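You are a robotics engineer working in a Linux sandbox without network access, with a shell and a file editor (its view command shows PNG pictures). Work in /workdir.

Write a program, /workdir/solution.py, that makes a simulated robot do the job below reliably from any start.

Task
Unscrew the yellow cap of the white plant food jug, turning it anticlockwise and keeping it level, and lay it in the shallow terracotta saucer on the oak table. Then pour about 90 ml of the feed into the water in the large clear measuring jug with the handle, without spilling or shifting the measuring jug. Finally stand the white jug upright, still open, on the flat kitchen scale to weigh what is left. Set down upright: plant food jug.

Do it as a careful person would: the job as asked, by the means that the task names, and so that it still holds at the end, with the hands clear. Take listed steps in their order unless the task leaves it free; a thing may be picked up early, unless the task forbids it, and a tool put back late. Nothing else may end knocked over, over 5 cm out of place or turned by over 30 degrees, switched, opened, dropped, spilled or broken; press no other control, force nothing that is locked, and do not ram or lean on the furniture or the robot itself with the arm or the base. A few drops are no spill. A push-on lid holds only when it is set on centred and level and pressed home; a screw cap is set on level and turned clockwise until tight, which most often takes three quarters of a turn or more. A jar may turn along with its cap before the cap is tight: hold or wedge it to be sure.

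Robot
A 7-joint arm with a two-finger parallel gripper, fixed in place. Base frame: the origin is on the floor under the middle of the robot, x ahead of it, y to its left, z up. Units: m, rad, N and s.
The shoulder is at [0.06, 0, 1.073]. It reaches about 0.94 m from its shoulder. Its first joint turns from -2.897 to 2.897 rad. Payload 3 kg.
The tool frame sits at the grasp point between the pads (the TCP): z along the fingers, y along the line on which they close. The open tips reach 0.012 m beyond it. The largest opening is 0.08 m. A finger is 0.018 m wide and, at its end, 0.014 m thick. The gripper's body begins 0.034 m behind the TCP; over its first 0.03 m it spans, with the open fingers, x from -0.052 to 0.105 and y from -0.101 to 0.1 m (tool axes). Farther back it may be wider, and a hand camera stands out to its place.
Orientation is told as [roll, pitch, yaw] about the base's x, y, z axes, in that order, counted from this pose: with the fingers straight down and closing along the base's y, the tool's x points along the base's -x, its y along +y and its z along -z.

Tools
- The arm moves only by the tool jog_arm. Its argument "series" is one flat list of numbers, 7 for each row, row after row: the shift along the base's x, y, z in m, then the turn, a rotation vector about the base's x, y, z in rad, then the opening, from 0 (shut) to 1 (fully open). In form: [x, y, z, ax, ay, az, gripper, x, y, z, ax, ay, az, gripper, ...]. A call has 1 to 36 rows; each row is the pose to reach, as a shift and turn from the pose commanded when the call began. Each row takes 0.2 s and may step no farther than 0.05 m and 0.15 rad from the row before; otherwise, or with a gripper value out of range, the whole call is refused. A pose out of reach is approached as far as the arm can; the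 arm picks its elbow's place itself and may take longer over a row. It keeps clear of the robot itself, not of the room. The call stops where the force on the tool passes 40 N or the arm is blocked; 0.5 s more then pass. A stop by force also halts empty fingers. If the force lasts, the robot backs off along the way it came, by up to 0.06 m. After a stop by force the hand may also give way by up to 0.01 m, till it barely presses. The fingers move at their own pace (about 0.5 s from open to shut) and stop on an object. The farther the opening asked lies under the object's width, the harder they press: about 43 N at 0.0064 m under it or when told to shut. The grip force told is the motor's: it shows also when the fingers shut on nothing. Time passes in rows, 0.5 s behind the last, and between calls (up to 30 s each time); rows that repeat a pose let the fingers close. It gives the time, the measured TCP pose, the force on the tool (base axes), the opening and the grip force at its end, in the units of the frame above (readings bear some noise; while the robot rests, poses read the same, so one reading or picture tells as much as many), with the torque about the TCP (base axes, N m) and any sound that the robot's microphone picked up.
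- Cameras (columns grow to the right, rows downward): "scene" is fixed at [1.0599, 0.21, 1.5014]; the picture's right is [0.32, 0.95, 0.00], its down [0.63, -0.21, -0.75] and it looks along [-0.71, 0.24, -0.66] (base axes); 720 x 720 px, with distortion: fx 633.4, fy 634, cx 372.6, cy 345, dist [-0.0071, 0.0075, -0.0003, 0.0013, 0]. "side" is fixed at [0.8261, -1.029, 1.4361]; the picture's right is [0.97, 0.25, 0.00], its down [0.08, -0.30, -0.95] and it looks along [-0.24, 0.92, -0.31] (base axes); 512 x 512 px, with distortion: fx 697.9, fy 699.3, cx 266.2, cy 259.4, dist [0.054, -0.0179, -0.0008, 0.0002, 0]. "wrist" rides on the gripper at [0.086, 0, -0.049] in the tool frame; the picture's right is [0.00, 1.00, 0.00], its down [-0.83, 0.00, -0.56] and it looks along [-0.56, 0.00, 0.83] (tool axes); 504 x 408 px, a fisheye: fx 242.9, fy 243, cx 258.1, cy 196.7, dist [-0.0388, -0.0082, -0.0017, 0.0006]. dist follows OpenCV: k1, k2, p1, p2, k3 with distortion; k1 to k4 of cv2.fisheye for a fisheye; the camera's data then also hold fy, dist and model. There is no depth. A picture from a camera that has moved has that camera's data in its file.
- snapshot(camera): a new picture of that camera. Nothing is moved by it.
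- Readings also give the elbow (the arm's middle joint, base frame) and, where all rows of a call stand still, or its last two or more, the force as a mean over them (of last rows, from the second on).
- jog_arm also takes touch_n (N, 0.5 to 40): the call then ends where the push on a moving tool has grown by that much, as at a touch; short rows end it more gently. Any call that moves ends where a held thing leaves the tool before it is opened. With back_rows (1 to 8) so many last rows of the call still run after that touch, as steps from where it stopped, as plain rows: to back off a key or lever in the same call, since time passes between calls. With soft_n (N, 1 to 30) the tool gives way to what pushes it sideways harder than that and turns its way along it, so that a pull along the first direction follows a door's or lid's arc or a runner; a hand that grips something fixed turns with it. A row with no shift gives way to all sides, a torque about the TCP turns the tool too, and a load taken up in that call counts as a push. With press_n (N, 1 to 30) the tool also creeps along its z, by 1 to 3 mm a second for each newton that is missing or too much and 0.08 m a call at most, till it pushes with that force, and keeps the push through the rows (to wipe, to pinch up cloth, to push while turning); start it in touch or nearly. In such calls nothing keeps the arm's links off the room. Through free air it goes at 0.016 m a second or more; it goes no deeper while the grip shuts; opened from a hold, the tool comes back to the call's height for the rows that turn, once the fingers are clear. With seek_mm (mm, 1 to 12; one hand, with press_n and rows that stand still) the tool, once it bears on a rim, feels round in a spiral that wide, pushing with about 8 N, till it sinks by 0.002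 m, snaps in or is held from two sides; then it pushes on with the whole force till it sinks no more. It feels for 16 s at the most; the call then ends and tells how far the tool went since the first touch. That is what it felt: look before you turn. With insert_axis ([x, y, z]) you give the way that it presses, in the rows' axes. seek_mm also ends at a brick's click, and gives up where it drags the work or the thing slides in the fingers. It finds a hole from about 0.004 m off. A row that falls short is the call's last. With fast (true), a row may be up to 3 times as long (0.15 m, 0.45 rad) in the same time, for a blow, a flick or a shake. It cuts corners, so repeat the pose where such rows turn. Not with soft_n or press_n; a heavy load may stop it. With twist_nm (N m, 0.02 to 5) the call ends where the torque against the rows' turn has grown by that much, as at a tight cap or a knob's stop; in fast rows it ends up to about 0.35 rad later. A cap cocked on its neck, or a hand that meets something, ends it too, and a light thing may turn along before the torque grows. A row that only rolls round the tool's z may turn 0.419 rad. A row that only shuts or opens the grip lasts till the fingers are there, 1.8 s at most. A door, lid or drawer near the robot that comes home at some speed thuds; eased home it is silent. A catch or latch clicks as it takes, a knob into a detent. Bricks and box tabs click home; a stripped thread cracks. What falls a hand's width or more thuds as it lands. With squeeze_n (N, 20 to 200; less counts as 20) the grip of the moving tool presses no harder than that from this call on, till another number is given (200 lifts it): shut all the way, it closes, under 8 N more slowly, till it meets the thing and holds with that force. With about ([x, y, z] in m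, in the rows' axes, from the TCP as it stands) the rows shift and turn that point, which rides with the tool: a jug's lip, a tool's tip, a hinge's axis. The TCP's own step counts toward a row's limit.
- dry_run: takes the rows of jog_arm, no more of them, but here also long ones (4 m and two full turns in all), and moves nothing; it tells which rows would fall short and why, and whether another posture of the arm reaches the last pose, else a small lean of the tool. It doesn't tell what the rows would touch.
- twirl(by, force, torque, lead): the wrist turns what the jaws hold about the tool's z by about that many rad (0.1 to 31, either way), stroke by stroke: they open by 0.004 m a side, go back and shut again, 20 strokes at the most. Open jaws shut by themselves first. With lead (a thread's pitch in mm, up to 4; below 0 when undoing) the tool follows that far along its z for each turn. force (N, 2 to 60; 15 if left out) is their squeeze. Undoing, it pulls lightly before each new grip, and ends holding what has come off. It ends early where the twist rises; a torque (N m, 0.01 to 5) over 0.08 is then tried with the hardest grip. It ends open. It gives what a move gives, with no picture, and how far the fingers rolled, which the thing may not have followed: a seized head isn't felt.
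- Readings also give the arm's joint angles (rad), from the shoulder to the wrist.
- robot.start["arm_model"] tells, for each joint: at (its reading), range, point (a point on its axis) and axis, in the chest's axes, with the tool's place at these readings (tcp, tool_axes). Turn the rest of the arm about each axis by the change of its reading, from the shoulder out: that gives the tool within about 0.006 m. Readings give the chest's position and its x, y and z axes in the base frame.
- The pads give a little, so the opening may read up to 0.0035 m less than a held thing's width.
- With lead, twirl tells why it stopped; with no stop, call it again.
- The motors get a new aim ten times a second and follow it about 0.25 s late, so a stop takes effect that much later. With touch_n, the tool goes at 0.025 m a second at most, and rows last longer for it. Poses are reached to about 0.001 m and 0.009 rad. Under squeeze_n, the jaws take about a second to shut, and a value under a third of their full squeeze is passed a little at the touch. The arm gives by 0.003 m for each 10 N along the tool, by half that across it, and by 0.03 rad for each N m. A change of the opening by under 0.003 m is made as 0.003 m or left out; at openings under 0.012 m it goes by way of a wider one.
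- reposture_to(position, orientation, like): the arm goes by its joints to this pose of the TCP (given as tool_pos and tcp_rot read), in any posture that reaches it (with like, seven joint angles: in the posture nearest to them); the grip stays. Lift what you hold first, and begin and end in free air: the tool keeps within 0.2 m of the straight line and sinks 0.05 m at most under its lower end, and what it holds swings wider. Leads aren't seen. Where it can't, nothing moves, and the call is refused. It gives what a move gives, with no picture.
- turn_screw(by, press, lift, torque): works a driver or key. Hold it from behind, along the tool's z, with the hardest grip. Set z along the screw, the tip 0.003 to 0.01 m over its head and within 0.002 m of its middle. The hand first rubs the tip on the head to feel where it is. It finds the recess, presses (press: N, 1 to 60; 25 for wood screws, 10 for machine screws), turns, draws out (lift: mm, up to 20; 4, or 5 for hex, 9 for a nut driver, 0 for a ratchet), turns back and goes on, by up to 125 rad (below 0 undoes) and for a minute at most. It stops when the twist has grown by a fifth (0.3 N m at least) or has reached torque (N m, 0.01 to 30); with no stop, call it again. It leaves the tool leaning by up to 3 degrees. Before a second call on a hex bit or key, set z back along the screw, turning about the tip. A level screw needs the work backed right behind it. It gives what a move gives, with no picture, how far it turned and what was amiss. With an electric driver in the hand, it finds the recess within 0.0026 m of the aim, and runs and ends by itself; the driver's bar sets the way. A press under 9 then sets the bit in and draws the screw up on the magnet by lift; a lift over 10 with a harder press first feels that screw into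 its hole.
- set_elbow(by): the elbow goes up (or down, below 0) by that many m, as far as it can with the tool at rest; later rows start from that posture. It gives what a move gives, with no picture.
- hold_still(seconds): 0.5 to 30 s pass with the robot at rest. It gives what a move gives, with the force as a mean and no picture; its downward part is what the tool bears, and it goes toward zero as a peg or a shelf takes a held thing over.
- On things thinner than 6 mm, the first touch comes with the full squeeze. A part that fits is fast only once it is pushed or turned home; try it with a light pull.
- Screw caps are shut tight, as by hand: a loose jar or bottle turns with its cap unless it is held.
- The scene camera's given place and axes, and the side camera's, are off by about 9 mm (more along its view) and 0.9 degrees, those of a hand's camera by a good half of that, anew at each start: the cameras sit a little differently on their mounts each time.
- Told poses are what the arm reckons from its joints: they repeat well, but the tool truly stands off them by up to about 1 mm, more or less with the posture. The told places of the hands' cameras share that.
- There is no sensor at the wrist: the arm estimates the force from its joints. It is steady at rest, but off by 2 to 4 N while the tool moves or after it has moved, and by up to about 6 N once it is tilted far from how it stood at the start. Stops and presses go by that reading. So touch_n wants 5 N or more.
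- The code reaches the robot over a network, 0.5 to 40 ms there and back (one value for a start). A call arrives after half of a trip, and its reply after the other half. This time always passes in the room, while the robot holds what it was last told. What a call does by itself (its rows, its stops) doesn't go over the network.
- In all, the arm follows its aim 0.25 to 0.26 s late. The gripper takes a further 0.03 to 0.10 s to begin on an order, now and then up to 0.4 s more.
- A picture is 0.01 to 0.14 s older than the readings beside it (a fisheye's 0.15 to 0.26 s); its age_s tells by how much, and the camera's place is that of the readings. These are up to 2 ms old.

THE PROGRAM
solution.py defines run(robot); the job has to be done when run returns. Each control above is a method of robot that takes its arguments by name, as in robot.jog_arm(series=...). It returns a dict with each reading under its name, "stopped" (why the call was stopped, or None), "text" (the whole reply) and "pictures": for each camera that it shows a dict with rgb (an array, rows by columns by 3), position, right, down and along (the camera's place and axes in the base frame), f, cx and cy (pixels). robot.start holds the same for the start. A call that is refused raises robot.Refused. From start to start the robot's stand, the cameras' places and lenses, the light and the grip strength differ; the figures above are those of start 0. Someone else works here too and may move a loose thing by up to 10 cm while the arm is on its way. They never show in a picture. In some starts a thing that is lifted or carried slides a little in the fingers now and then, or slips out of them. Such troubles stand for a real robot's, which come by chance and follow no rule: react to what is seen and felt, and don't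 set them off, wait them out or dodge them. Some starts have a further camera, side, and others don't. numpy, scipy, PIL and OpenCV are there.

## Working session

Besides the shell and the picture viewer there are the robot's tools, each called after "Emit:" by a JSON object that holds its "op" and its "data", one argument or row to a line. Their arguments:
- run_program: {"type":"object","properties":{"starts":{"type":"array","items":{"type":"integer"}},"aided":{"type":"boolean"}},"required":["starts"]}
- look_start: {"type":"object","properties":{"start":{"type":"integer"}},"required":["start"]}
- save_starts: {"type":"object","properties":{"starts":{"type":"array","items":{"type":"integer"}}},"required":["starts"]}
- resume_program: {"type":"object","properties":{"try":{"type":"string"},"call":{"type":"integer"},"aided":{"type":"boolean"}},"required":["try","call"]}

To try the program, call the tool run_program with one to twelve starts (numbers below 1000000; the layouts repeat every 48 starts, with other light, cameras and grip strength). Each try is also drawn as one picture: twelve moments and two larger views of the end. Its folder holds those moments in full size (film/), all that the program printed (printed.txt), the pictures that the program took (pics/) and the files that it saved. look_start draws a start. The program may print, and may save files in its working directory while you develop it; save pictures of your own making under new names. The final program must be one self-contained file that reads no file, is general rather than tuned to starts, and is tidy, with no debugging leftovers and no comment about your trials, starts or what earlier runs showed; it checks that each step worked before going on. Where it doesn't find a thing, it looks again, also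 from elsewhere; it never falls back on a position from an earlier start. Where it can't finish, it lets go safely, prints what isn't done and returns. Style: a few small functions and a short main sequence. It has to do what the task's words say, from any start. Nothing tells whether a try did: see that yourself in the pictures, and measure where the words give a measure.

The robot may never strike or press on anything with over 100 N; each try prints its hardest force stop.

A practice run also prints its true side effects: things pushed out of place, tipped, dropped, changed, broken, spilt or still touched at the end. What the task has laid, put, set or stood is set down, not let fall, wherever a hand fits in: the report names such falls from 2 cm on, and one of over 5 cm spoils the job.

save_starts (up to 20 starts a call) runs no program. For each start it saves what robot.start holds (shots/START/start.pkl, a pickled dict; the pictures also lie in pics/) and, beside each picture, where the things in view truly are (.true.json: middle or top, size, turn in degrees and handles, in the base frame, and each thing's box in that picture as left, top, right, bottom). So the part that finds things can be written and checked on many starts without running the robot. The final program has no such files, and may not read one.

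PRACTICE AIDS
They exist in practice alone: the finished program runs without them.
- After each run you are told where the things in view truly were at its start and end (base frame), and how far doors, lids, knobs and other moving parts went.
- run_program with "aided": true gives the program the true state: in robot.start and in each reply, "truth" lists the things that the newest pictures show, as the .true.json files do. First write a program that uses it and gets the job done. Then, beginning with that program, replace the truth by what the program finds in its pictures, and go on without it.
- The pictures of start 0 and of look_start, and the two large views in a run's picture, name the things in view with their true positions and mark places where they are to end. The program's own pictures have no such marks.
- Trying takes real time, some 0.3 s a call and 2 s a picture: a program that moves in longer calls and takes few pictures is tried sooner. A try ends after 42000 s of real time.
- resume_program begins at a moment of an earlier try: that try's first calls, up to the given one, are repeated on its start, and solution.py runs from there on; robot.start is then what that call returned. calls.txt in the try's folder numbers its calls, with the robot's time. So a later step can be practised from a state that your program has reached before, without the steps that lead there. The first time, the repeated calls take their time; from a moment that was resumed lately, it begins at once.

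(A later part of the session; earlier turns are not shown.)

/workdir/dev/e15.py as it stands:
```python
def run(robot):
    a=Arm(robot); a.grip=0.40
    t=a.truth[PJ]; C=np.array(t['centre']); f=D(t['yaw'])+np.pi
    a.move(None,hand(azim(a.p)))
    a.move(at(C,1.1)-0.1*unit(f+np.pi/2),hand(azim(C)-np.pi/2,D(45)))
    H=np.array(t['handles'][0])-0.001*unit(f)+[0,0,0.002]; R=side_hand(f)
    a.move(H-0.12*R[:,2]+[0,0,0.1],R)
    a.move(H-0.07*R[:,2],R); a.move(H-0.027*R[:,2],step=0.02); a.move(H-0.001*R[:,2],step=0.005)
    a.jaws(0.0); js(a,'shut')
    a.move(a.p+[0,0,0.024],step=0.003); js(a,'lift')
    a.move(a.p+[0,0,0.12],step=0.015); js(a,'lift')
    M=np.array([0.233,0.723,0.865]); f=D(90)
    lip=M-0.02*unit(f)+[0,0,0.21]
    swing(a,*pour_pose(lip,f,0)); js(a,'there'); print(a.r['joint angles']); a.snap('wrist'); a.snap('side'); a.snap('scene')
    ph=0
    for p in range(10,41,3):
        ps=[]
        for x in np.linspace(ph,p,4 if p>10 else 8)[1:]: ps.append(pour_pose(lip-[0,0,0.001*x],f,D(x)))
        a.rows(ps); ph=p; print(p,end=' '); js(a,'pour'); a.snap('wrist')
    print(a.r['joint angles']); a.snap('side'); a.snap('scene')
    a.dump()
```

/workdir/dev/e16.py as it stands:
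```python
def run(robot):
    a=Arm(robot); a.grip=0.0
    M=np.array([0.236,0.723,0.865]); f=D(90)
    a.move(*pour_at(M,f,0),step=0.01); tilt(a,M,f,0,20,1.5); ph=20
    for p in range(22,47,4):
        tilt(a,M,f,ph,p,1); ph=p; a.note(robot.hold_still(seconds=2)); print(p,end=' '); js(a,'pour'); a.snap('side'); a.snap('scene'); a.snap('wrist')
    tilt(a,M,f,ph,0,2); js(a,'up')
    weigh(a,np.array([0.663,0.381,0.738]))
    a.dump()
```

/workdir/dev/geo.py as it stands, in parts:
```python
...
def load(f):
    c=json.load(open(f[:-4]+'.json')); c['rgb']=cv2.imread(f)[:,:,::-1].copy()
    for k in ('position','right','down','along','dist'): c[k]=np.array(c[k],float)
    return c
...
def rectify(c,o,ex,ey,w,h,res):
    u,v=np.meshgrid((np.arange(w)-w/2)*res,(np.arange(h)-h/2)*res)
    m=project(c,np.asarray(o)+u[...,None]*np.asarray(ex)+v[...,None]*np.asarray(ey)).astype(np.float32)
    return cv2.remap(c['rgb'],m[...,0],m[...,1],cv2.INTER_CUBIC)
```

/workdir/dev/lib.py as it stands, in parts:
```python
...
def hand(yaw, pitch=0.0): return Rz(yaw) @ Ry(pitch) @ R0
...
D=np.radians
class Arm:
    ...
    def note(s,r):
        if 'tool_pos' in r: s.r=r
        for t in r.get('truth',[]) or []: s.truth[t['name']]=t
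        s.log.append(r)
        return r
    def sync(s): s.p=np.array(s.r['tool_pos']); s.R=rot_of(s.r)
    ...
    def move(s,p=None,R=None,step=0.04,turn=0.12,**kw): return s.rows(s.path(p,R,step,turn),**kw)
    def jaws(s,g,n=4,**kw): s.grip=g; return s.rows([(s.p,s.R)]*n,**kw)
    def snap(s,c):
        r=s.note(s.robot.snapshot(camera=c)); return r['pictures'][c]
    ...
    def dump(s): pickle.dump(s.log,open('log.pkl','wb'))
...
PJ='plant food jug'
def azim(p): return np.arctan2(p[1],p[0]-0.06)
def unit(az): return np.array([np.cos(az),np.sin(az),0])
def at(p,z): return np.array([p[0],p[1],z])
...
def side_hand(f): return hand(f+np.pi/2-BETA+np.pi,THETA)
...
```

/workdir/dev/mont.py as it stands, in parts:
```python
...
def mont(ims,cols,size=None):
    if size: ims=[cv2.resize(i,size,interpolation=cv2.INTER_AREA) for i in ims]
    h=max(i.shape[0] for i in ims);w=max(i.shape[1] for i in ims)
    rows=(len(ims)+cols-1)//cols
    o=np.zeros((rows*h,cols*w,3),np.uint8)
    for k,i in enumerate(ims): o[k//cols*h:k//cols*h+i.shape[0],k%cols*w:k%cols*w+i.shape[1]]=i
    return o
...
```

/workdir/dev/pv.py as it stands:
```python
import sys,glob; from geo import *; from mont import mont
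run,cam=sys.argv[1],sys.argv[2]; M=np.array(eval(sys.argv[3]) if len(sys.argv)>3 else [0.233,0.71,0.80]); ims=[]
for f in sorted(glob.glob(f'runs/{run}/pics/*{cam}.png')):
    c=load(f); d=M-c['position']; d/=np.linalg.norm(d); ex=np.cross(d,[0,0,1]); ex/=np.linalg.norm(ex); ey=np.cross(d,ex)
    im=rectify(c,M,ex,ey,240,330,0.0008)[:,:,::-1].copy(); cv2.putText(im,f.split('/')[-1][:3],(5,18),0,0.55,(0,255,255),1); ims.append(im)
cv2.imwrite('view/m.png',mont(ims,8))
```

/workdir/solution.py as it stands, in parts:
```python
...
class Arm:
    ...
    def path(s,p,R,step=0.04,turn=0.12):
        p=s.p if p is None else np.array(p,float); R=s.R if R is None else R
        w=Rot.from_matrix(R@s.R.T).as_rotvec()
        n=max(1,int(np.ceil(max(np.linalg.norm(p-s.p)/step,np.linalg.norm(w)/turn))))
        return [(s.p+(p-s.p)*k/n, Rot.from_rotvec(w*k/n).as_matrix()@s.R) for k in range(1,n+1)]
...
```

```bash
cd /workdir; python dev/pv.py 019_start0 side; cp view/m.png view/a.png; python dev/pv.py 019_start0 scene; python -c "
import cv2,glob,numpy as np
a=cv2.imread('view/a.png');b=cv2.imread('view/m.png');w=cv2.imread(sorted(glob.glob('runs/019_start0/pics/*wrist.png'))[-1])
c=np.zeros((408,a.shape[1],3),np.uint8);c[:,:504]=w
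cv2.imwrite('view/m.png',np.vstack([a,b,c]))"
```

```text
(no output)
```

View /workdir/view/m.png

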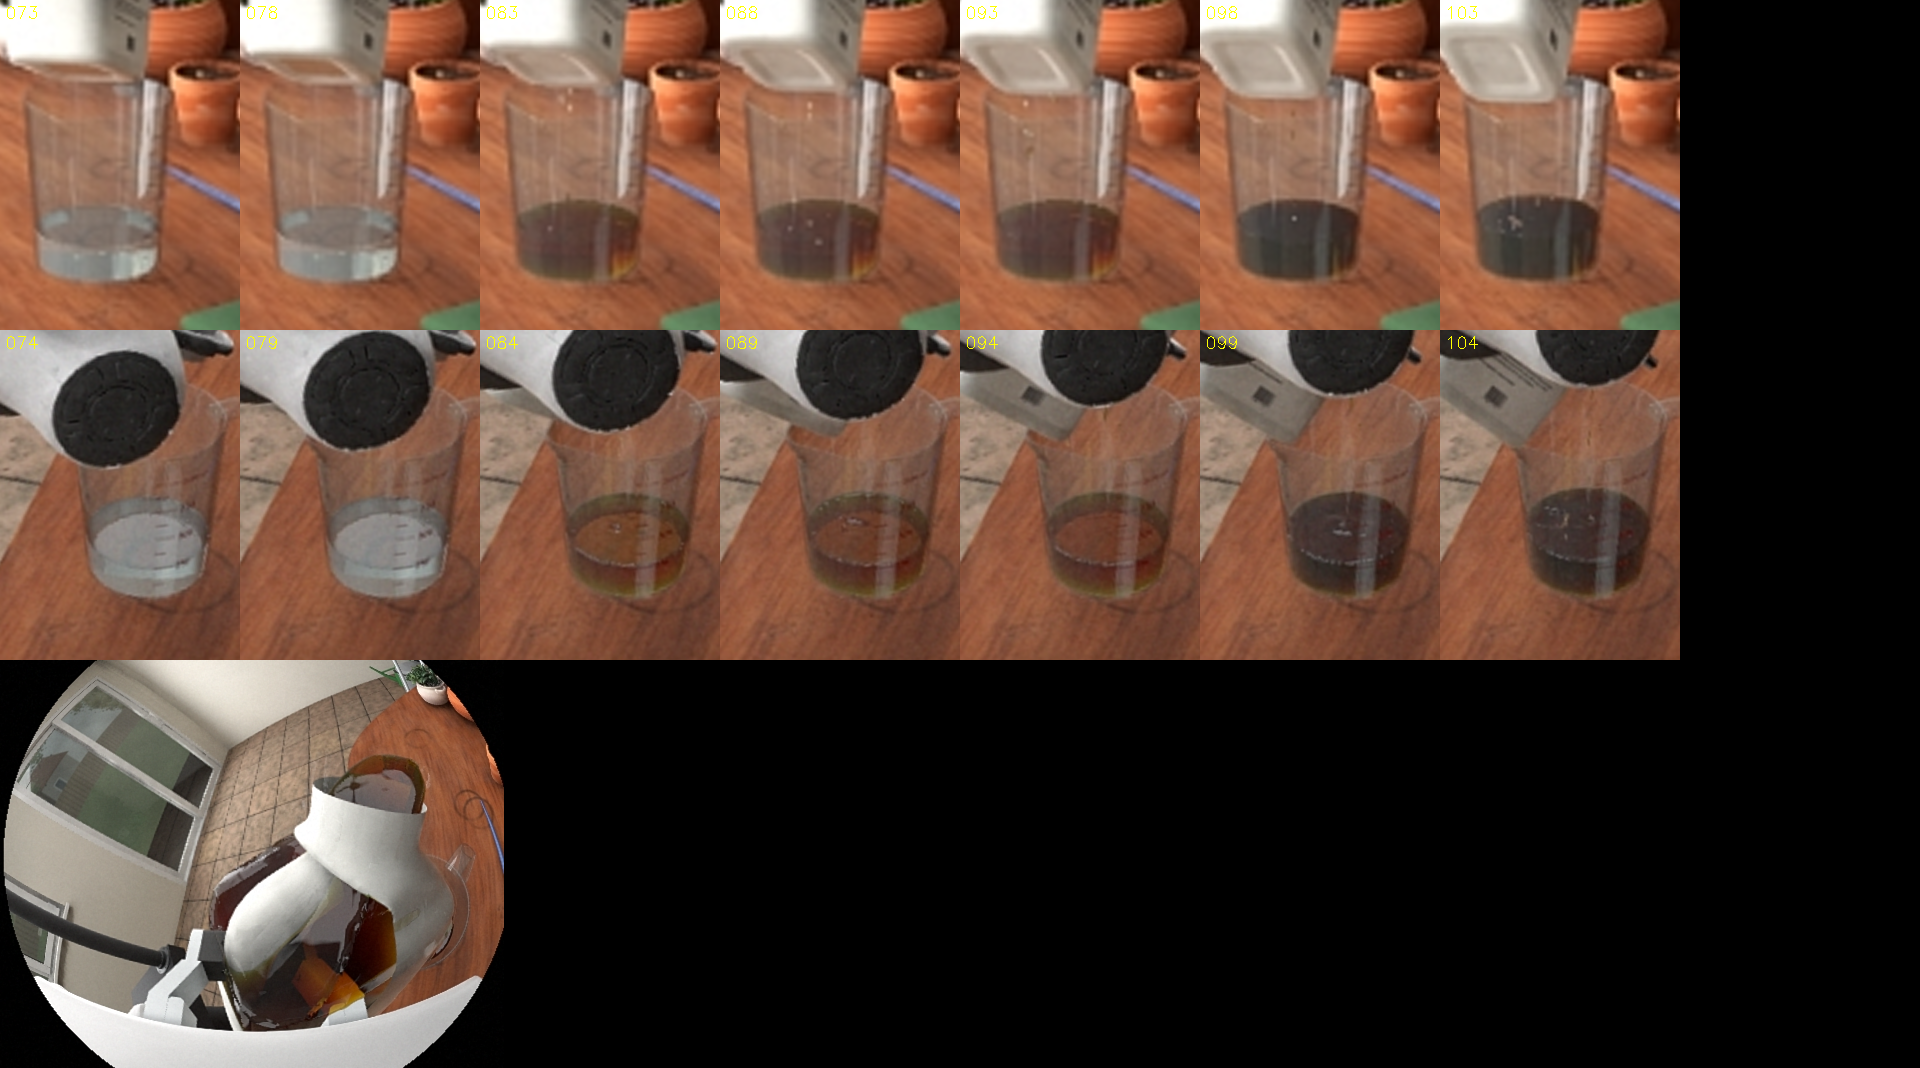

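```bash
cd /workdir; ls -la --time-style=full-iso runs/019_start0 runs/019_start0/pics runs/018_start0 runs/018_start0/pics | grep -v json | awk '{print $6,substr($7,1,8),$9}'; cat runs/019_start0/printed.txt | cut -c1-170; tail -45 runs/019_start0/calls.txt | tr '\n' ';'; ls -la --time-style=full-iso solution.py dev/e15.py dev/e16.py; cat runs/019_start0/pics/103_side.json | head -c 600
```

```text
  
  
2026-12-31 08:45:55 .
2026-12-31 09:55:00 ..
1970-01-01 00:00:00 calls.txt
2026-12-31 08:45:55 film
1970-01-01 00:00:00 film.png
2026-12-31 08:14:32 log.pkl
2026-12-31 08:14:32 pics
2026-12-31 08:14:08 printed.txt
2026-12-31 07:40:45 solution.py
  
  
  
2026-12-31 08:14:32 .
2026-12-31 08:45:55 ..
1970-01-01 00:00:00 069_wrist.png
1970-01-01 00:00:00 070_side.png
1970-01-01 00:00:00 071_scene.png
1970-01-01 00:00:00 073_wrist.png
1970-01-01 00:00:00 075_wrist.png
1970-01-01 00:00:00 077_wrist.png
1970-01-01 00:00:00 079_wrist.png
1970-01-01 00:00:00 082_wrist.png
1970-01-01 00:00:00 084_wrist.png
1970-01-01 00:00:00 086_wrist.png
1970-01-01 00:00:00 088_wrist.png
1970-01-01 00:00:00 090_wrist.png
1970-01-01 00:00:00 093_wrist.png
1970-01-01 00:00:00 095_wrist.png
1970-01-01 00:00:00 096_side.png
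1970-01-01 00:00:00 097_scene.png
  
  
  
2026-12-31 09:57:51 .
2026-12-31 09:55:00 ..
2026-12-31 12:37:40 .link
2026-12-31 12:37:40 pics
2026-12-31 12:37:00 printed.txt
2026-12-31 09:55:00 solution.py
  
  
  
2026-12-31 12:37:40 .
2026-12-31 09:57:51 ..
1970-01-01 00:00:00 073_side.png
1970-01-01 00:00:00 074_scene.png
1970-01-01 00:00:00 075_wrist.png
1970-01-01 00:00:00 078_side.png
1970-01-01 00:00:00 079_scene.png
1970-01-01 00:00:00 080_wrist.png
1970-01-01 00:00:00 083_side.png
1970-01-01 00:00:00 084_scene.png
1970-01-01 00:00:00 085_wrist.png
1970-01-01 00:00:00 088_side.png
1970-01-01 00:00:00 089_scene.png
1970-01-01 00:00:00 090_wrist.png
1970-01-01 00:00:00 093_side.png
1970-01-01 00:00:00 094_scene.png
1970-01-01 00:00:00 095_wrist.png
1970-01-01 00:00:00 098_side.png
1970-01-01 00:00:00 099_scene.png
1970-01-01 00:00:00 100_wrist.png
1970-01-01 00:00:00 103_side.png
1970-01-01 00:00:00 104_scene.png
1970-01-01 00:00:00 105_wrist.png
22 pour    [0.2362, 0.6533, 1.0241] [-2.19, -1.32, -26.13] [-0.07, 0.5, -0.23] 0.0236 | C [0.238, 0.687, 0.992] H [0.235, 0.653, 1.023] -94.0 25
26 pour    [0.236, 0.6566, 1.0265] [-0.24, -0.42, -26.52] [-0.08, 0.39, 0.05] 0.0236 | C [0.238, 0.688, 0.992] H [0.234, 0.656, 1.025] -94.0 29
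30 pour    [0.2354, 0.6583, 1.0291] [-1.23, -1.53, -23.65] [0.01, 0.4, -0.06] 0.0236 | C [0.237, 0.687, 0.992] H [0.234, 0.657, 1.027] -94.0 32
34 pour    [0.2355, 0.6564, 1.0302] [-1.54, 0.26, -22.23] [-0.05, 0.34, 0.04] 0.0236 | C [0.237, 0.683, 0.992] H [0.234, 0.655, 1.029] -94.0 36
38 pour    [0.2353, 0.6545, 1.0314] [-0.09, -1.41, -22.67] [0.17, 0.47, -0.17] 0.0236 | C [0.237, 0.678, 0.991] H [0.234, 0.653, 1.03] -95.0 40
42 pour    [0.2354, 0.653, 1.0318] [-0.69, 0.4, -23.29] [0.17, 0.46, 0.14] 0.0236 | C [0.237, 0.674, 0.99] H [0.234, 0.652, 1.03] -95.0 44
46 pour    [0.2352, 0.6523, 1.0309] [-1.0, -3.36, -23.91] [0.45, 0.34, -0.26] 0.0236 | C [0.237, 0.671, 0.988] H [0.234, 0.651, 1.03] -95.0 47
-rw-r--r-- 1 agent agent 1069 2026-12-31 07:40:32.310434324 +0000 dev/e15.py
-rw-r--r-- 1 agent agent  429 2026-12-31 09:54:31.786792522 +0000 dev/e16.py
-rw-r--r-- 1 agent agent 5143 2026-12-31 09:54:31.788845833 +0000 solution.py
{"position": [0.8261, -1.029, 1.4361], "right": [0.9674, 0.2533, 0.0], "down": [0.0779, -0.2974, -0.9516], "along": [-0.2411, 0.9205, -0.3074], "f": 697.9, "cx": 266.2, "cy": 259.4, "fy": 699.3, "dist": [0.054, -0.0179, -0.0008, 0.0002, 0], "model": "radial", "age_s": 0.036}tail: cannot open 'runs/019_start0/calls.txt' for reading: No such file or directory
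```

```bash
cd /workdir; for d in runs/007_start* runs/009_start* runs/013_start0 runs/017_start0 runs/016_start0; do echo $d $(stat -c '%y' $d/solution.py | cut -c12-19) $(stat -c '%y' $d/printed.txt | cut -c12-19) $(stat -c '%y' $d | cut -c12-19) $(tail -1 $d/calls.txt); done
python - <<'EOF'
import sys; sys.path.insert(0,'dev')
from geo import *; from mont import mont; import glob
for cam in ('side','scene'):
    cols=[]
    for f in sorted(glob.glob(f'runs/019_start0/pics/*{cam}.png'))+sorted(glob.glob(f'runs/018_start0/pics/*{cam}.png'))[-1:]:
        c=load(f); M=np.array([0.233,0.723,0.75]); d=M-c['position']; d[2]=0; d/=np.linalg.norm(d); ex=np.cross(d,[0,0,1])
        im=rectify(c,M+d*0.05,ex,np.array([0,0,-1.]),300,400,0.0004); cols.append(im[:,:,::-1].copy())
    cv2.imwrite(f'view/{cam}.png',mont(cols,8))
cv2.imwrite('view/m.png',cv2.resize(np.vstack([cv2.imread('view/side.png'),cv2.imread('view/scene.png')]),None,fx=0.8,fy=0.8,interpolation=cv2.INTER_AREA))
EOF
```

```text
runs/007_start0 23:10:06 23:10:53 23:11:11 18 28.6 s snapshot
runs/007_start1 23:10:06 23:10:53 23:11:11 18 28.9 s snapshot
runs/007_start2 23:10:06 23:10:52 23:11:12 18 28.6 s snapshot
runs/007_start3 23:10:07 23:10:54 23:11:12 18 28.9 s snapshot
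runs/009_start0 23:15:56 23:17:56 23:18:02 32 101.4 s jog_arm
runs/009_start3 23:15:56 23:17:53 23:17:59 32 99.6 s jog_arm
runs/013_start0 23:26:00 23:27:32 23:27:38 41 74.5 s jog_arm
runs/017_start0 07:36:30 07:39:36 07:39:55 104 163.7 s jog_arm
runs/016_start0 23:34:53 07:11:56 07:19:40 84 146.9 s jog_arm
```

View /workdir/view/m.png

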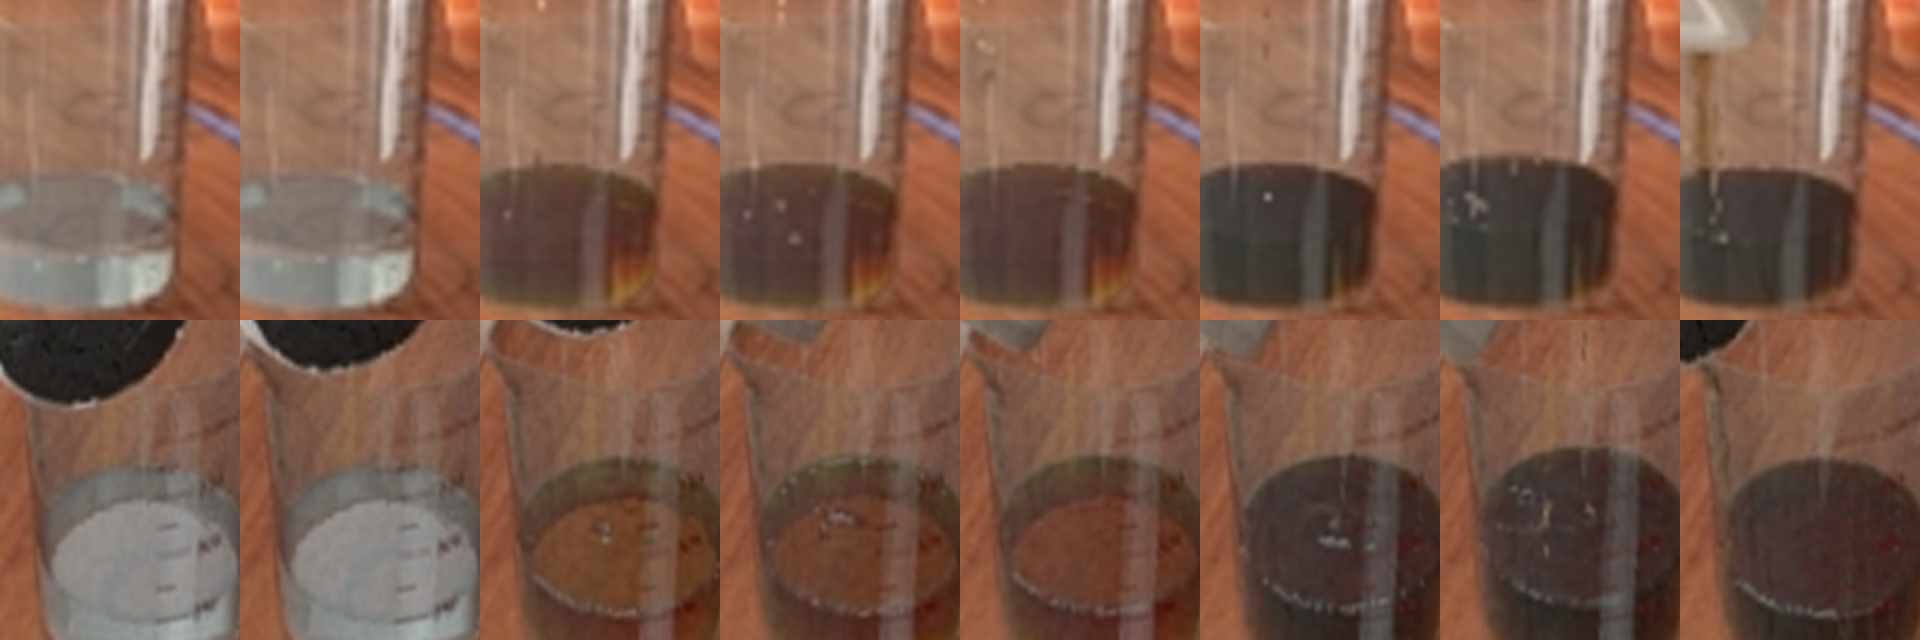

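```bash
cd /workdir; cat > dev/e17.py <<'EOF'
CAMP=np.array([0.086,0,-0.049]); CAMA=np.array([-0.56,0,0.83])
def view(a,tag,X,R,dist):
    a.move(X-R@(CAMP+dist*CAMA),R); shot(a,tag)
def shot(a,tag,cam='wrist'):
    c=a.snap(cam); SHOTS.append((tag,c,dict(a.truth),{k:v for k,v in a.r.items() if k not in('pictures','truth')}))
def setdown(a,P,z):
    a.move(at(P,z+0.008),step=0.01); a.move(at(P,z-0.0045),step=0.002)
SHOTS=[]
def run(robot):
    try: go(robot)
    finally: pickle.dump(SHOTS,open('shots.pkl','wb'))
def go(robot):
    a=Arm(robot); t0=time.time()
    J=np.array(a.truth['lid']['centre'])+[0,0,0.011]; az=azim(J); y0=az-1.2
    a.move(at(J,1.17)-0.08*unit(az),hand(az)); shot(a,'survey')
    S=np.array(a.truth['kitchen scale pan']['top'])
    a.move(at(S,1.12)-0.08*unit(azim(S)),hand(azim(S)-0.3)); shot(a,'park')
    for k,(y,th,d) in enumerate([(1.1,0,0.2),(0.3,0.55,0.24),(0,-0.2,0.22),(-0.7,0.5,0.2),(-1.2,0,0.2)]):
        view(a,'cap%d'%k,J,hand(az+y,th),d)
    a.move(at(J,1.0),hand(y0)); shot(a,'cap5'); J=np.array(a.truth['lid']['centre'])
    a.move(at(J,0.933),step=0.02)
    a.jaws(0.0); shot(a,'capheld'); g=a.r['grasp_force']; a.jaws(0.0,n=12,press_n=30); a.move(a.p+[0,0,-0.0015]); F=a.r['ft_force'][2]
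    a.move(None,hand(y0+0.9),turn=0.03); print('grip',g,'press',F,'jug yaw',a.truth[PJ]['yaw'],'lid',a.truth['lid']['yaw']); shot(a,'turned')
    a.jaws(0.0,n=12,press_n=1); a.sync()
    a.move(at(J,0.95),step=0.005)
    a.move(at(S,0.95),hand(D(45)),step=0.03); setdown(a,S,0.92); a.jaws(0.8); a.jaws(0.8); shot(a,'weigh'); a.jaws(0.0); a.move(at(S,0.94),step=0.005)
    P=J+0.45*unit(D(-45))-0.02*unit(D(45)); turn=azim(P)-np.pi-D(15)-D(a.truth[PJ]['yaw'])
    turn=(turn+np.pi)%(2*np.pi)-np.pi
    a.move(at(P,0.94),hand(D(45)+turn),step=0.025,turn=0.1)
    setdown(a,P,0.902); a.jaws(0.8); a.move(at(P,0.902))
    r=a.note(robot.twirl(by=-8,lead=-3,force=20)); print(r['stopped'],r['fingers rolled']); a.sync(); a.grip=0.0
    if 'come off' not in (r['stopped'] or ''): return
    a.move(a.p+[0,0,0.012],step=0.004)
    if a.r['ft_force'][2]<-8: print('still on'); return
    a.move(a.p+[0,0,0.1]); shot(a,'capoff')
    S=np.array(a.truth['plant saucer']['centre']); az=azim(S); u=unit(az)
    a.move(None,hand(azim(a.p)+0.3))
    a.move(at(J,1.02),hand(az+0.5)); shot(a,'saucer0')
    a.move(at(J,0.97)+0.08*u,hand(az+np.pi/2)); shot(a,'saucer1')
    a.move(at(J,0.97),hand(az+np.pi-0.01))
    rr=min(0.875,np.hypot(S[0]-0.06,S[1])-0.02)
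    a.move(np.array([0.06,0,0.84])+(rr-0.01)*u,hand(az+np.pi,D(35))); shot(a,'saucer2')
    a.move(np.array([0.06,0,0.77])+rr*u,step=0.02)
    a.move(np.array([0.06,0,0.745])+rr*u,step=0.004,touch_n=6); print('cap down',a.r['tool_pos'][2])
    a.jaws(0.85); a.move(a.p+[0,0,0.1]-0.06*u); shot(a,'saucer3')
    a.grip=1.0
    a.move(at(J,1.05),hand(az+np.pi)); a.move(at(J,1.05),hand(az+np.pi/2)); 
    M=np.array(a.truth['measuring jug']['centre'])-0.02*unit(D(85)); am=azim(M)
    view(a,'mj0',at(M,0.75),hand(am+0.9,0.2),0.36); view(a,'mj1',at(M,0.75),hand(am+0.6,0.55),0.33)
    view(a,'mj2',at(M,0.76),hand(am+0.5,-0.35),0.36); shot(a,'mjscene','scene'); shot(a,'mjside','side') if 'side' in robot.start['pictures'] else 0
    a.move(at(J,1.12),hand(azim(J)))
    t=a.truth[PJ]; C=at(t['centre'],0.908); f=D(t['yaw'])+np.pi; ac=azim(C)
    view(a,'mouth0',C,hand(ac,0.3),0.3); view(a,'mouth1',C,hand(ac,0.58),0.17); view(a,'mouth2',C,hand(ac-1.0,0.1),0.19)
    H=np.array(t['handles'][0])-0.001*unit(f)+[0,0,0.002]; R=side_hand(f); a.grip=0.4
    a.move(at(C,1.1)-0.1*unit(f+np.pi/2),hand(azim(C)-np.pi/2,D(45)))
    a.move(H-0.12*R[:,2]+[0,0,0.1],R); shot(a,'side0'); a.move(H-0.09*R[:,2]); shot(a,'side1'); a.move(H-0.04*R[:,2],step=0.02); shot(a,'side2')
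    print('done',round(time.time()-t0))
EOF
cat dev/lib.py dev/e17.py > solution.py
```

```text
(no output)
```

Emit:
{"op": "run_program", "data": {
  "starts": [0,1,2,3,4,5,6,7,8,9,10,11],
  "aided": true
}}

```text
start 0: the program ran to its end; ended at 9 s after 7 calls; force stops 0; side effects: none; picture: runs/020_start0/film.png
truly, at the start (base frame, m): plant food jug middle [0.46, 0.531, 0.845], turned -45.0 degrees; measuring jug middle [0.235, 0.743, 0.792], turned 85.0 degrees; kitchen scale pan top [0.663, 0.38, 0.738], turned -45.0 degrees; lid middle [0.46, 0.531, 0.931], turned -45.0 degrees
truly, at the end (base frame, m): plant food jug middle [0.46, 0.531, 0.845], turned -45.0 degrees; measuring jug middle [0.235, 0.743, 0.792], turned 85.0 degrees; kitchen scale pan top [0.663, 0.38, 0.738], turned -45.0 degrees; lid middle [0.46, 0.531, 0.931], turned -45.0 degrees; right work glove middle [0.477, 0.546, 0.744], turned -38.0 degrees; left work glove middle [0.443, 0.52, 0.728], turned -45.0 degrees; wooden dibber middle [0.542, 0.638, 0.726], turned -45.0 degrees; plant saucer middle [0.594, 0.735, 0.734], turned -45.0 degrees; kitchen scale middle [0.651, 0.368, 0.729], turned -45.0 degrees
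truly, parts that move: kitchen scale tare button slides from 0 (shut) to 2 (open) mm: -0 at the start, -0 to -0 on the way, -0 at the end
SHORT [0.4726 0.566  1.0953] [0.4715, 0.5491, 1.0848] [0.967, 0.99, 0.047, 0.457, -0.197, 2.073, -0.508]

start 1: the program ran to its end; ended at 12 s after 9 calls; force stops 0; side effects: none; picture: runs/020_start1/film.png
truly, at the start (base frame, m): plant food jug middle [0.424, 0.495, 0.845], turned -45.0 degrees; measuring jug middle [0.199, 0.708, 0.792], turned 85.0 degrees; kitchen scale pan top [0.628, 0.345, 0.738], turned -45.0 degrees; lid middle [0.424, 0.496, 0.931], turned -45.0 degrees; right work glove middle [0.442, 0.511, 0.744], turned -38.0 degrees; left work glove middle [0.407, 0.484, 0.728], turned -45.0 degrees; kitchen scale middle [0.615, 0.332, 0.729], turned -45.0 degrees; wooden dibber middle [0.506, 0.602, 0.726], turned -45.0 degrees; kitchen scale tare button middle [0.593, 0.233, 0.739], slid to -0.0 (shut 0.0, open 0.002)
truly, at the end (base frame, m): plant food jug middle [0.424, 0.495, 0.845], turned -45.0 degrees; measuring jug middle [0.199, 0.708, 0.792], turned 85.0 degrees; kitchen scale pan top [0.628, 0.345, 0.738], turned -45.0 degrees; lid middle [0.424, 0.496, 0.931], turned -45.0 degrees; right work glove middle [0.442, 0.511, 0.744], turned -38.0 degrees; left work glove middle [0.407, 0.484, 0.728], turned -45.0 degrees; wooden dibber middle [0.506, 0.602, 0.726], turned -45.0 degrees; plant saucer middle [0.559, 0.7, 0.734], turned -45.0 degrees; kitchen scale middle [0.615, 0.332, 0.729], turned -45.0 degrees
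truly, parts that move: kitchen scale tare button slides from 0 (shut) to 2 (open) mm: -0 at the start, -0 to -0 on the way, -0 at the end
SHORT [0.3867 0.4452 1.0655] [0.4342, 0.5267, 1.0938] [1.011, 1.166, -0.134, 0.101, -0.026, 2.358, -0.302]

start 2: the program ran to its end; ended at 10 s after 7 calls; force stops 0; side effects: none; picture: runs/020_start2/film.png
truly, at the start (base frame, m): plant food jug middle [0.353, 0.566, 0.845], turned -45.0 degrees; measuring jug middle [0.128, 0.778, 0.792], turned 85.0 degrees; kitchen scale pan top [0.557, 0.416, 0.738], turned -45.0 degrees; lid middle [0.353, 0.566, 0.931], turned -45.0 degrees
truly, at the end (base frame, m): plant food jug middle [0.353, 0.566, 0.845], turned -45.0 degrees; measuring jug middle [0.128, 0.778, 0.792], turned 85.0 degrees; kitchen scale pan top [0.557, 0.416, 0.738], turned -45.0 degrees; lid middle [0.353, 0.566, 0.931], turned -45.0 degrees; right work glove middle [0.371, 0.582, 0.744], turned -38.0 degrees; left work glove middle [0.336, 0.555, 0.728], turned -45.0 degrees; wooden dibber middle [0.435, 0.673, 0.726], turned -45.0 degrees; plant saucer middle [0.488, 0.771, 0.734], turned -45.0 degrees; kitchen scale middle [0.544, 0.403, 0.729], turned -45.0 degrees
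truly, parts that move: kitchen scale tare button slides from 0 (shut) to 2 (open) mm: -0 at the start, -0 to -0 on the way, -0 at the end
SHORT [0.3596 0.6027 1.0953] [0.359, 0.5943, 1.0904] [1.187, 0.979, -0.103, 0.466, -0.084, 2.159, -0.41]

start 3: the program ran to its end; ended at 10 s after 7 calls; force stops 0; side effects: none; picture: runs/020_start3/film.png
truly, at the start (base frame, m): plant food jug middle [0.424, 0.566, 0.845], turned -45.0 degrees; measuring jug middle [0.199, 0.778, 0.792], turned 85.0 degrees; kitchen scale pan top [0.628, 0.416, 0.738], turned -45.0 degrees; lid middle [0.424, 0.566, 0.931], turned -45.0 degrees; kitchen scale tare button middle [0.593, 0.303, 0.739], slid to -0.0 (shut 0.0, open 0.002); right work glove middle [0.442, 0.582, 0.744], turned -38.0 degrees; left work glove middle [0.407, 0.555, 0.728], turned -45.0 degrees
truly, at the end (base frame, m): plant food jug middle [0.424, 0.566, 0.845], turned -45.0 degrees; measuring jug middle [0.199, 0.778, 0.792], turned 85.0 degrees; kitchen scale pan top [0.628, 0.416, 0.738], turned -45.0 degrees; lid middle [0.424, 0.566, 0.931], turned -45.0 degrees; right work glove middle [0.442, 0.582, 0.744], turned -38.0 degrees; left work glove middle [0.407, 0.555, 0.728], turned -45.0 degrees; wooden dibber middle [0.506, 0.673, 0.726], turned -45.0 degrees; plant saucer middle [0.559, 0.771, 0.734], turned -45.0 degrees; kitchen scale middle [0.615, 0.403, 0.729], turned -45.0 degrees
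truly, parts that move: kitchen scale tare button slides from 0 (shut) to 2 (open) mm: -0 at the start, -0 to -0 on the way, -0 at the end
SHORT [0.434  0.6019 1.0953] [0.4345, 0.5835, 1.0845] [1.042, 0.977, 0.026, 0.482, -0.175, 2.03, -0.55]

start 4: the program ran to its end; ended at 106 s after 60 calls; force stops 0; side effects: none; picture: runs/020_start4/film.png
truly, at the start (base frame, m): plant food jug middle [0.353, 0.495, 0.845], turned -45.0 degrees; measuring jug middle [0.128, 0.708, 0.792], turned 85.0 degrees; kitchen scale pan top [0.557, 0.345, 0.738], turned -45.0 degrees; lid middle [0.353, 0.496, 0.931], turned -45.0 degrees
truly, at the end (base frame, m): plant food jug middle [0.655, 0.162, 0.813], turned -179.0 degrees; measuring jug middle [0.128, 0.708, 0.792], turned 85.0 degrees; kitchen scale pan top [0.557, 0.345, 0.738], turned -45.0 degrees; leaf brush middle [0.18, 0.873, 0.725], turned -42.0 degrees; bare-root green succulent middle [0.244, 0.882, 0.727], turned -40.0 degrees; leaf cutting middle [0.303, 0.798, 0.723], turned -28.0 degrees; leaf cutting middle [0.354, 0.798, 0.723], turned 52.0 degrees; leaf cutting middle [0.354, 0.849, 0.723], turned 152.0 degrees; wide terracotta pot middle [0.212, 0.99, 0.75], turned -45.0 degrees; right work glove middle [0.371, 0.511, 0.744], turned -38.0 degrees; left work glove middle [0.337, 0.485, 0.728], turned -45.0 degrees; bare-root red-tipped succulent middle [0.324, 0.936, 0.729], turned 104.0 degrees; leaf cutting middle [0.402, 0.828, 0.723], turned -98.0 degrees; teaspoon middle [0.403, 0.771, 0.727], turned 40.0 degrees; small terracotta pot middle [0.12, 1.039, 0.753], turned -45.0 degrees; leaf cutting middle [0.388, 0.883, 0.723], turned 12.0 degrees
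truly, parts that move: kitchen scale tare button slides from 0 (shut) to 2 (open) mm: -0 at the start, -0 to -0 on the way, -0 at the end
grip 44.7 press 31.5 jug yaw -26.0 lid 6.0
it has come off its thread and is still held -5.411
STOPPED stopped in row 7: the force on the tool changed by as much as was asked; the commanded pose now lies on the row's line, as far along as the tool got
cap down 0.7524
SHORT [0.1102 0.7173 0.9934] [0.1217, 0.7035, 0.9974] [1.429, 1.14, 0.508, 0.476, -0.695, 2.005, -0.534]

start 5: the program ran to its end; ended at 75 s after 43 calls; force stops 0; side effects: plant food/cap is still touched; picture: runs/020_start5/film.png
truly, at the start (base frame, m): plant food jug middle [0.389, 0.531, 0.845], turned -45.0 degrees; measuring jug middle [0.164, 0.743, 0.792], turned 85.0 degrees; kitchen scale pan top [0.593, 0.38, 0.738], turned -45.0 degrees; lid middle [0.389, 0.531, 0.931], turned -45.0 degrees
truly, at the end (base frame, m): plant food jug middle [0.691, 0.2, 0.813], turned -176.0 degrees; measuring jug middle [0.164, 0.743, 0.792], turned 85.0 degrees; kitchen scale pan top [0.593, 0.38, 0.738], turned -45.0 degrees; lid middle [0.689, 0.202, 1.02], turned -133.0 degrees; kitchen scale tare button middle [0.558, 0.268, 0.739], slid to -0.0 (shut 0.0, open 0.002); kitchen scale middle [0.58, 0.368, 0.729], turned -45.0 degrees; magnifying glass middle [0.905, 0.332, 0.729], turned 47.0 degrees
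truly, parts that move: kitchen scale tare button slides from 0 (shut) to 2 (open) mm: -0 at the start, -0 to -0 on the way, -0 at the end
grip 49.4 press 31.9 jug yaw -42.0 lid 7.0
it has come off its thread and is still held -5.411
SHORT [0.6904 0.199  1.0204] [0.6896, 0.1997, 1.0197] [-0.651, 1.47, 1.819, 1.576, -1.464, 1.819, -3.643]

start 6: the program ran to its end; ended at 10 s after 7 calls; force stops 0; side effects: none; picture: runs/020_start6/film.png
truly, at the start (base frame, m): plant food jug middle [0.46, 0.531, 0.845], turned -45.0 degrees; measuring jug middle [0.235, 0.743, 0.792], turned 85.0 degrees; kitchen scale pan top [0.663, 0.38, 0.738], turned -45.0 degrees; lid middle [0.46, 0.531, 0.931], turned -45.0 degrees; right work glove middle [0.477, 0.546, 0.744], turned -38.0 degrees; left work glove middle [0.443, 0.52, 0.728], turned -45.0 degrees
truly, at the end (base frame, m): plant food jug middle [0.46, 0.531, 0.845], turned -45.0 degrees; measuring jug middle [0.235, 0.743, 0.792], turned 85.0 degrees; kitchen scale pan top [0.663, 0.38, 0.738], turned -45.0 degrees; lid middle [0.46, 0.531, 0.931], turned -45.0 degrees; right work glove middle [0.477, 0.546, 0.744], turned -38.0 degrees; left work glove middle [0.443, 0.52, 0.728], turned -45.0 degrees; wooden dibber middle [0.542, 0.638, 0.726], turned -45.0 degrees; plant saucer middle [0.594, 0.735, 0.734], turned -45.0 degrees; kitchen scale middle [0.651, 0.368, 0.729], turned -45.0 degrees
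truly, parts that move: kitchen scale tare button slides from 0 (shut) to 2 (open) mm: -0 at the start, -0 to -0 on the way, -0 at the end
SHORT [0.4726 0.566  1.0953] [0.4721, 0.5498, 1.0846] [0.991, 0.977, -0.04, 0.482, -0.127, 2.056, -0.531]

start 7: the program ran to its end; ended at 109 s after 60 calls; force stops 0; side effects: none; picture: runs/020_start7/film.png
truly, at the start (base frame, m): plant food jug middle [0.424, 0.495, 0.845], turned -45.0 degrees; measuring jug middle [0.199, 0.708, 0.792], turned 85.0 degrees; kitchen scale pan top [0.628, 0.345, 0.738], turned -45.0 degrees; lid middle [0.424, 0.496, 0.931], turned -45.0 degrees
truly, at the end (base frame, m): plant food jug middle [0.726, 0.163, 0.813], turned 179.0 degrees; measuring jug middle [0.199, 0.708, 0.792], turned 85.0 degrees; kitchen scale pan top [0.628, 0.345, 0.738], turned -45.0 degrees; leaf brush middle [0.251, 0.873, 0.725], turned -42.0 degrees; bare-root green succulent middle [0.315, 0.882, 0.727], turned -40.0 degrees; leaf cutting middle [0.374, 0.798, 0.723], turned -28.0 degrees; leaf cutting middle [0.425, 0.798, 0.723], turned 52.0 degrees; leaf cutting middle [0.425, 0.849, 0.723], turned 152.0 degrees; right work glove middle [0.442, 0.511, 0.744], turned -38.0 degrees; wide terracotta pot middle [0.283, 0.99, 0.75], turned -45.0 degrees; left work glove middle [0.407, 0.484, 0.728], turned -45.0 degrees; bare-root red-tipped succulent middle [0.395, 0.936, 0.729], turned 104.0 degrees; teaspoon middle [0.474, 0.771, 0.727], turned 40.0 degrees; leaf cutting middle [0.473, 0.828, 0.723], turned -98.0 degrees; small terracotta pot middle [0.191, 1.039, 0.753], turned -45.0 degrees; leaf cutting middle [0.459, 0.883, 0.723], turned 12.0 degrees
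truly, parts that move: kitchen scale tare button slides from 0 (shut) to 2 (open) mm: -0 at the start, -0 to -0 on the way, -0 at the end
grip 41.0 press 33.8 jug yaw -33.0 lid 6.0
it has come off its thread and is still held -5.411
STOPPED stopped in row 7: the force on the tool changed by as much as was asked; the commanded pose now lies on the row's line, as far along as the tool got
cap down 0.7525
SHORT [0.1842 0.7187 0.9934] [0.1968, 0.6972, 0.999] [1.478, 1.094, -0.063, 0.508, -0.215, 1.927, -0.649]

start 8: the program ran to its end; ended at 10 s after 7 calls; force stops 0; side effects: none; picture: runs/020_start8/film.png
truly, at the start (base frame, m): plant food jug middle [0.354, 0.566, 0.845], turned -45.0 degrees; measuring jug middle [0.129, 0.778, 0.792], turned 85.0 degrees; kitchen scale pan top [0.557, 0.416, 0.738], turned -45.0 degrees; lid middle [0.354, 0.566, 0.931], turned -45.0 degrees; right work glove middle [0.371, 0.582, 0.744], turned -38.0 degrees
truly, at the end (base frame, m): plant food jug middle [0.354, 0.566, 0.845], turned -45.0 degrees; measuring jug middle [0.129, 0.778, 0.792], turned 85.0 degrees; kitchen scale pan top [0.557, 0.416, 0.738], turned -45.0 degrees; lid middle [0.354, 0.566, 0.931], turned -45.0 degrees; right work glove middle [0.371, 0.582, 0.744], turned -38.0 degrees; left work glove middle [0.337, 0.555, 0.728], turned -45.0 degrees; wooden dibber middle [0.436, 0.673, 0.726], turned -45.0 degrees; plant saucer middle [0.488, 0.771, 0.734], turned -45.0 degrees; kitchen scale middle [0.544, 0.403, 0.729], turned -45.0 degrees
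truly, parts that move: kitchen scale tare button slides from 0 (shut) to 2 (open) mm: -0 at the start, -0 to -0 on the way, -0 at the end
SHORT [0.3606 0.6026 1.0953] [0.3608, 0.594, 1.0902] [1.183, 0.979, -0.096, 0.464, -0.091, 2.157, -0.419]

start 9: the program crashed; ended at 0 s after 0 calls; force stops 0; side effects: none; picture: runs/020_start9/film.png
truly, at the start (base frame, m): plant food jug middle [0.424, 0.566, 0.845], turned -45.0 degrees; measuring jug middle [0.199, 0.778, 0.792], turned 85.0 degrees; kitchen scale pan top [0.628, 0.416, 0.738], turned -45.0 degrees
truly, at the end (base frame, m): plant food jug middle [0.424, 0.566, 0.845], turned -45.0 degrees; measuring jug middle [0.199, 0.778, 0.792], turned 85.0 degrees; kitchen scale pan top [0.628, 0.416, 0.738], turned -45.0 degrees
Traceback (most recent call last):
  File "solution.py", line 92, in run
    try: go(robot)
         ~~^^^^^^^
  File "solution.py", line 96, in go
    J=np.array(a.truth['lid']['centre'])+[0,0,0.011]; az=azim(J); y0=az-1.2
               ~~~~~~~^^^^^^^
KeyError: 'lid'

start 10: the program ran to its end; ended at 105 s after 60 calls; force stops 0; side effects: none; picture: runs/020_start10/film.png
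truly, at the start (base frame, m): plant food jug middle [0.354, 0.495, 0.845], turned -45.0 degrees; measuring jug middle [0.129, 0.708, 0.792], turned 85.0 degrees; kitchen scale pan top [0.557, 0.345, 0.738], turned -45.0 degrees; lid middle [0.354, 0.496, 0.931], turned -45.0 degrees; right work glove middle [0.371, 0.511, 0.744], turned -38.0 degrees; left work glove middle [0.337, 0.484, 0.728], turned -45.0 degrees; wooden dibber middle [0.436, 0.602, 0.726], turned -45.0 degrees
truly, at the end (base frame, m): plant food jug middle [0.656, 0.164, 0.813], turned -179.0 degrees; measuring jug middle [0.129, 0.708, 0.792], turned 85.0 degrees; kitchen scale pan top [0.557, 0.345, 0.738], turned -45.0 degrees; leaf brush middle [0.18, 0.873, 0.725], turned -42.0 degrees; bare-root green succulent middle [0.245, 0.882, 0.727], turned -40.0 degrees; leaf cutting middle [0.303, 0.798, 0.723], turned -28.0 degrees; leaf cutting middle [0.354, 0.798, 0.723], turned 52.0 degrees; leaf cutting middle [0.355, 0.849, 0.723], turned 152.0 degrees; wide terracotta pot middle [0.212, 0.99, 0.75], turned -45.0 degrees; right work glove middle [0.371, 0.511, 0.744], turned -38.0 degrees; left work glove middle [0.337, 0.484, 0.728], turned -45.0 degrees; bare-root red-tipped succulent middle [0.324, 0.936, 0.729], turned 104.0 degrees; leaf cutting middle [0.402, 0.828, 0.723], turned -98.0 degrees; teaspoon middle [0.403, 0.771, 0.727], turned 40.0 degrees; small terracotta pot middle [0.12, 1.039, 0.753], turned -45.0 degrees; leaf cutting middle [0.389, 0.883, 0.723], turned 12.0 degrees
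truly, parts that move: kitchen scale tare button slides from 0 (shut) to 2 (open) mm: -0 at the start, -0 to -0 on the way, -0 at the end
grip 37.9 press 33.4 jug yaw -39.0 lid 6.0
it has come off its thread and is still held -5.411
STOPPED stopped in row 5: the force on the tool changed by as much as was asked; the commanded pose now lies on the row's line, as far along as the tool got
cap down 0.762
SHORT [0.1112 0.7173 0.9934] [0.1252, 0.7024, 0.9981] [1.382, 1.073, 0.518, 0.607, -0.668, 1.951, -0.511]

start 11: the program ran to its end; ended at 76 s after 43 calls; force stops 0; side effects: plant food/cap is still touched; picture: runs/020_start11/film.png
truly, at the start (base frame, m): plant food jug middle [0.389, 0.531, 0.845], turned -45.0 degrees; measuring jug middle [0.164, 0.743, 0.792], turned 85.0 degrees; kitchen scale pan top [0.592, 0.381, 0.738], turned -45.0 degrees; lid middle [0.389, 0.531, 0.931], turned -45.0 degrees
truly, at the end (base frame, m): plant food jug middle [0.689, 0.203, 0.813], turned -166.0 degrees; measuring jug middle [0.164, 0.743, 0.792], turned 85.0 degrees; kitchen scale pan top [0.592, 0.381, 0.738], turned -45.0 degrees; lid middle [0.685, 0.206, 1.019], turned -133.0 degrees; kitchen scale tare button middle [0.558, 0.268, 0.739], slid to -0.0 (shut 0.0, open 0.002); kitchen scale middle [0.58, 0.368, 0.729], turned -45.0 degrees; magnifying glass middle [0.905, 0.333, 0.729], turned 47.0 degrees
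truly, parts that move: kitchen scale tare button slides from 0 (shut) to 2 (open) mm: -0 at the start, -0 to -0 on the way, -0 at the end
grip 38.0 press 33.2 jug yaw -38.0 lid 6.0
it has come off its thread and is still held -5.411
SHORT [0.6844 0.199  1.0201] [0.6841, 0.2003, 1.0195] [-0.656, 1.473, 1.822, 1.587, -1.45, 1.826, -3.639]
```

```bash
cd /workdir; ls runs | tail -12 | tr '\n' ' '
```

```text
020_start0 020_start1 020_start10 020_start11 020_start2 020_start3 020_start4 020_start5 020_start6 020_start7 020_start8 020_start9 
```

```bash
cd /workdir; cat > dev/sv.py <<'EOF'
import sys,pickle,cv2,numpy as np; from mont import mont
# sv.py cols scale run starts tags
cols,sc=int(sys.argv[1]),float(sys.argv[2]); ims=[]
for s in sys.argv[4].split(','):
    S=pickle.load(open(f'runs/{sys.argv[3]}_start{s}/shots.pkl','rb'))
    for tag,c,tr,r in S:
        if any(tag.startswith(t) for t in sys.argv[5].split(',')):
            im=cv2.resize(np.asarray(c['rgb'])[:,:,::-1].copy(),None,fx=sc,fy=sc,interpolation=cv2.INTER_CUBIC if sc>1 else cv2.INTER_AREA); cv2.putText(im,s+' '+tag,(5,18),0,0.55,(0,255,255),1); ims.append(im)
cv2.imwrite('view/m.png',mont(ims,cols))
EOF
python dev/sv.py 4 0.95 020 4,5,7,10,11 weigh,capoff; python - <<'EOF'
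import pickle
s=pickle.load(open('shots/0/start.pkl','rb')); print(s['arm_model'])
import numpy as np
for k in range(0,60,7): s=pickle.load(open(f'shots/{k}/start.pkl','rb')); print(s['tool_pos'],s['tcp_rot'],s['chest position'])
EOF
```

```text
{'at': [0.62081, -0.38816, 0.00262, 2.27818, 0.0007, 1.25192, 0.62134], 'range': [[-2.86234, 2.86234], [-1.72788, 1.72788], [-2.86234, 2.86234], [0.10472, 3.03687], [-2.86234, 2.86234], [-0.57596, 3.12414], [-3.64774, 2.07694]], 'point': [[0.06, 0.0, 0.0], [0.06, 0.0, 0.0], [-0.0373, -0.0696, 0.2925], [0.0247, -0.025, 0.3237], [0.3418, 0.2029, 0.2816], [0.3418, 0.2029, 0.2816], [0.4133, 0.2542, 0.1745]], 'axis': [[0.0, 0.0, 1.0], [-0.5817, 0.8134, 0.0], [-0.3079, -0.2202, 0.9256], [-0.5836, 0.812, -0.001], [0.7712, 0.5539, -0.3137], [-0.5835, 0.8121, -0.0003], [-0.0001, -0.0004, -1.0]], 'slides': [False, False, False, False, False, False, False], 'tcp': [0.4132, 0.2541, 0.0745], 'tool_axes': [[-1.0, -0.0017, 0.0001], [-0.0017, 1.0, -0.0004], [-0.0001, -0.0004, -1.0]]}
[0.4132, 0.254, 1.1476] [0.0, 0.0, 0.002] [-0.0002, 0.0001, 1.073]
[0.2201, 0.4696, 1.1444] [0.0, 0.0, 0.0] [0.0001, -0.0, 1.0729]
[-0.0179, 0.4192, 1.1494] [0.0, 0.0, 0.0] [-0.0, -0.0, 1.0732]
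[-0.0058, 0.485, 1.1018] [0.001, -0.002, 0.0] [0.0001, -0.0, 1.0729]
[0.1266, 0.3561, 1.1057] [0.0, 0.0, 0.0] [-0.0001, -0.0, 1.0729]
[-0.0032, 0.3864, 1.1587] [0.002, -0.003, 0.003] [0.0001, 0.0, 1.073]
[0.4964, 0.137, 1.1491] [0.0, -0.002, 0.003] [-0.0, -0.0, 1.073]
[0.0605, 0.4214, 1.1244] [0.0, 0.0, 0.0] [-0.0001, -0.0, 1.073]
[0.0547, 0.5003, 1.1525] [0.0, 0.0, 0.0] [-0.0, 0.0002, 1.0729]
```

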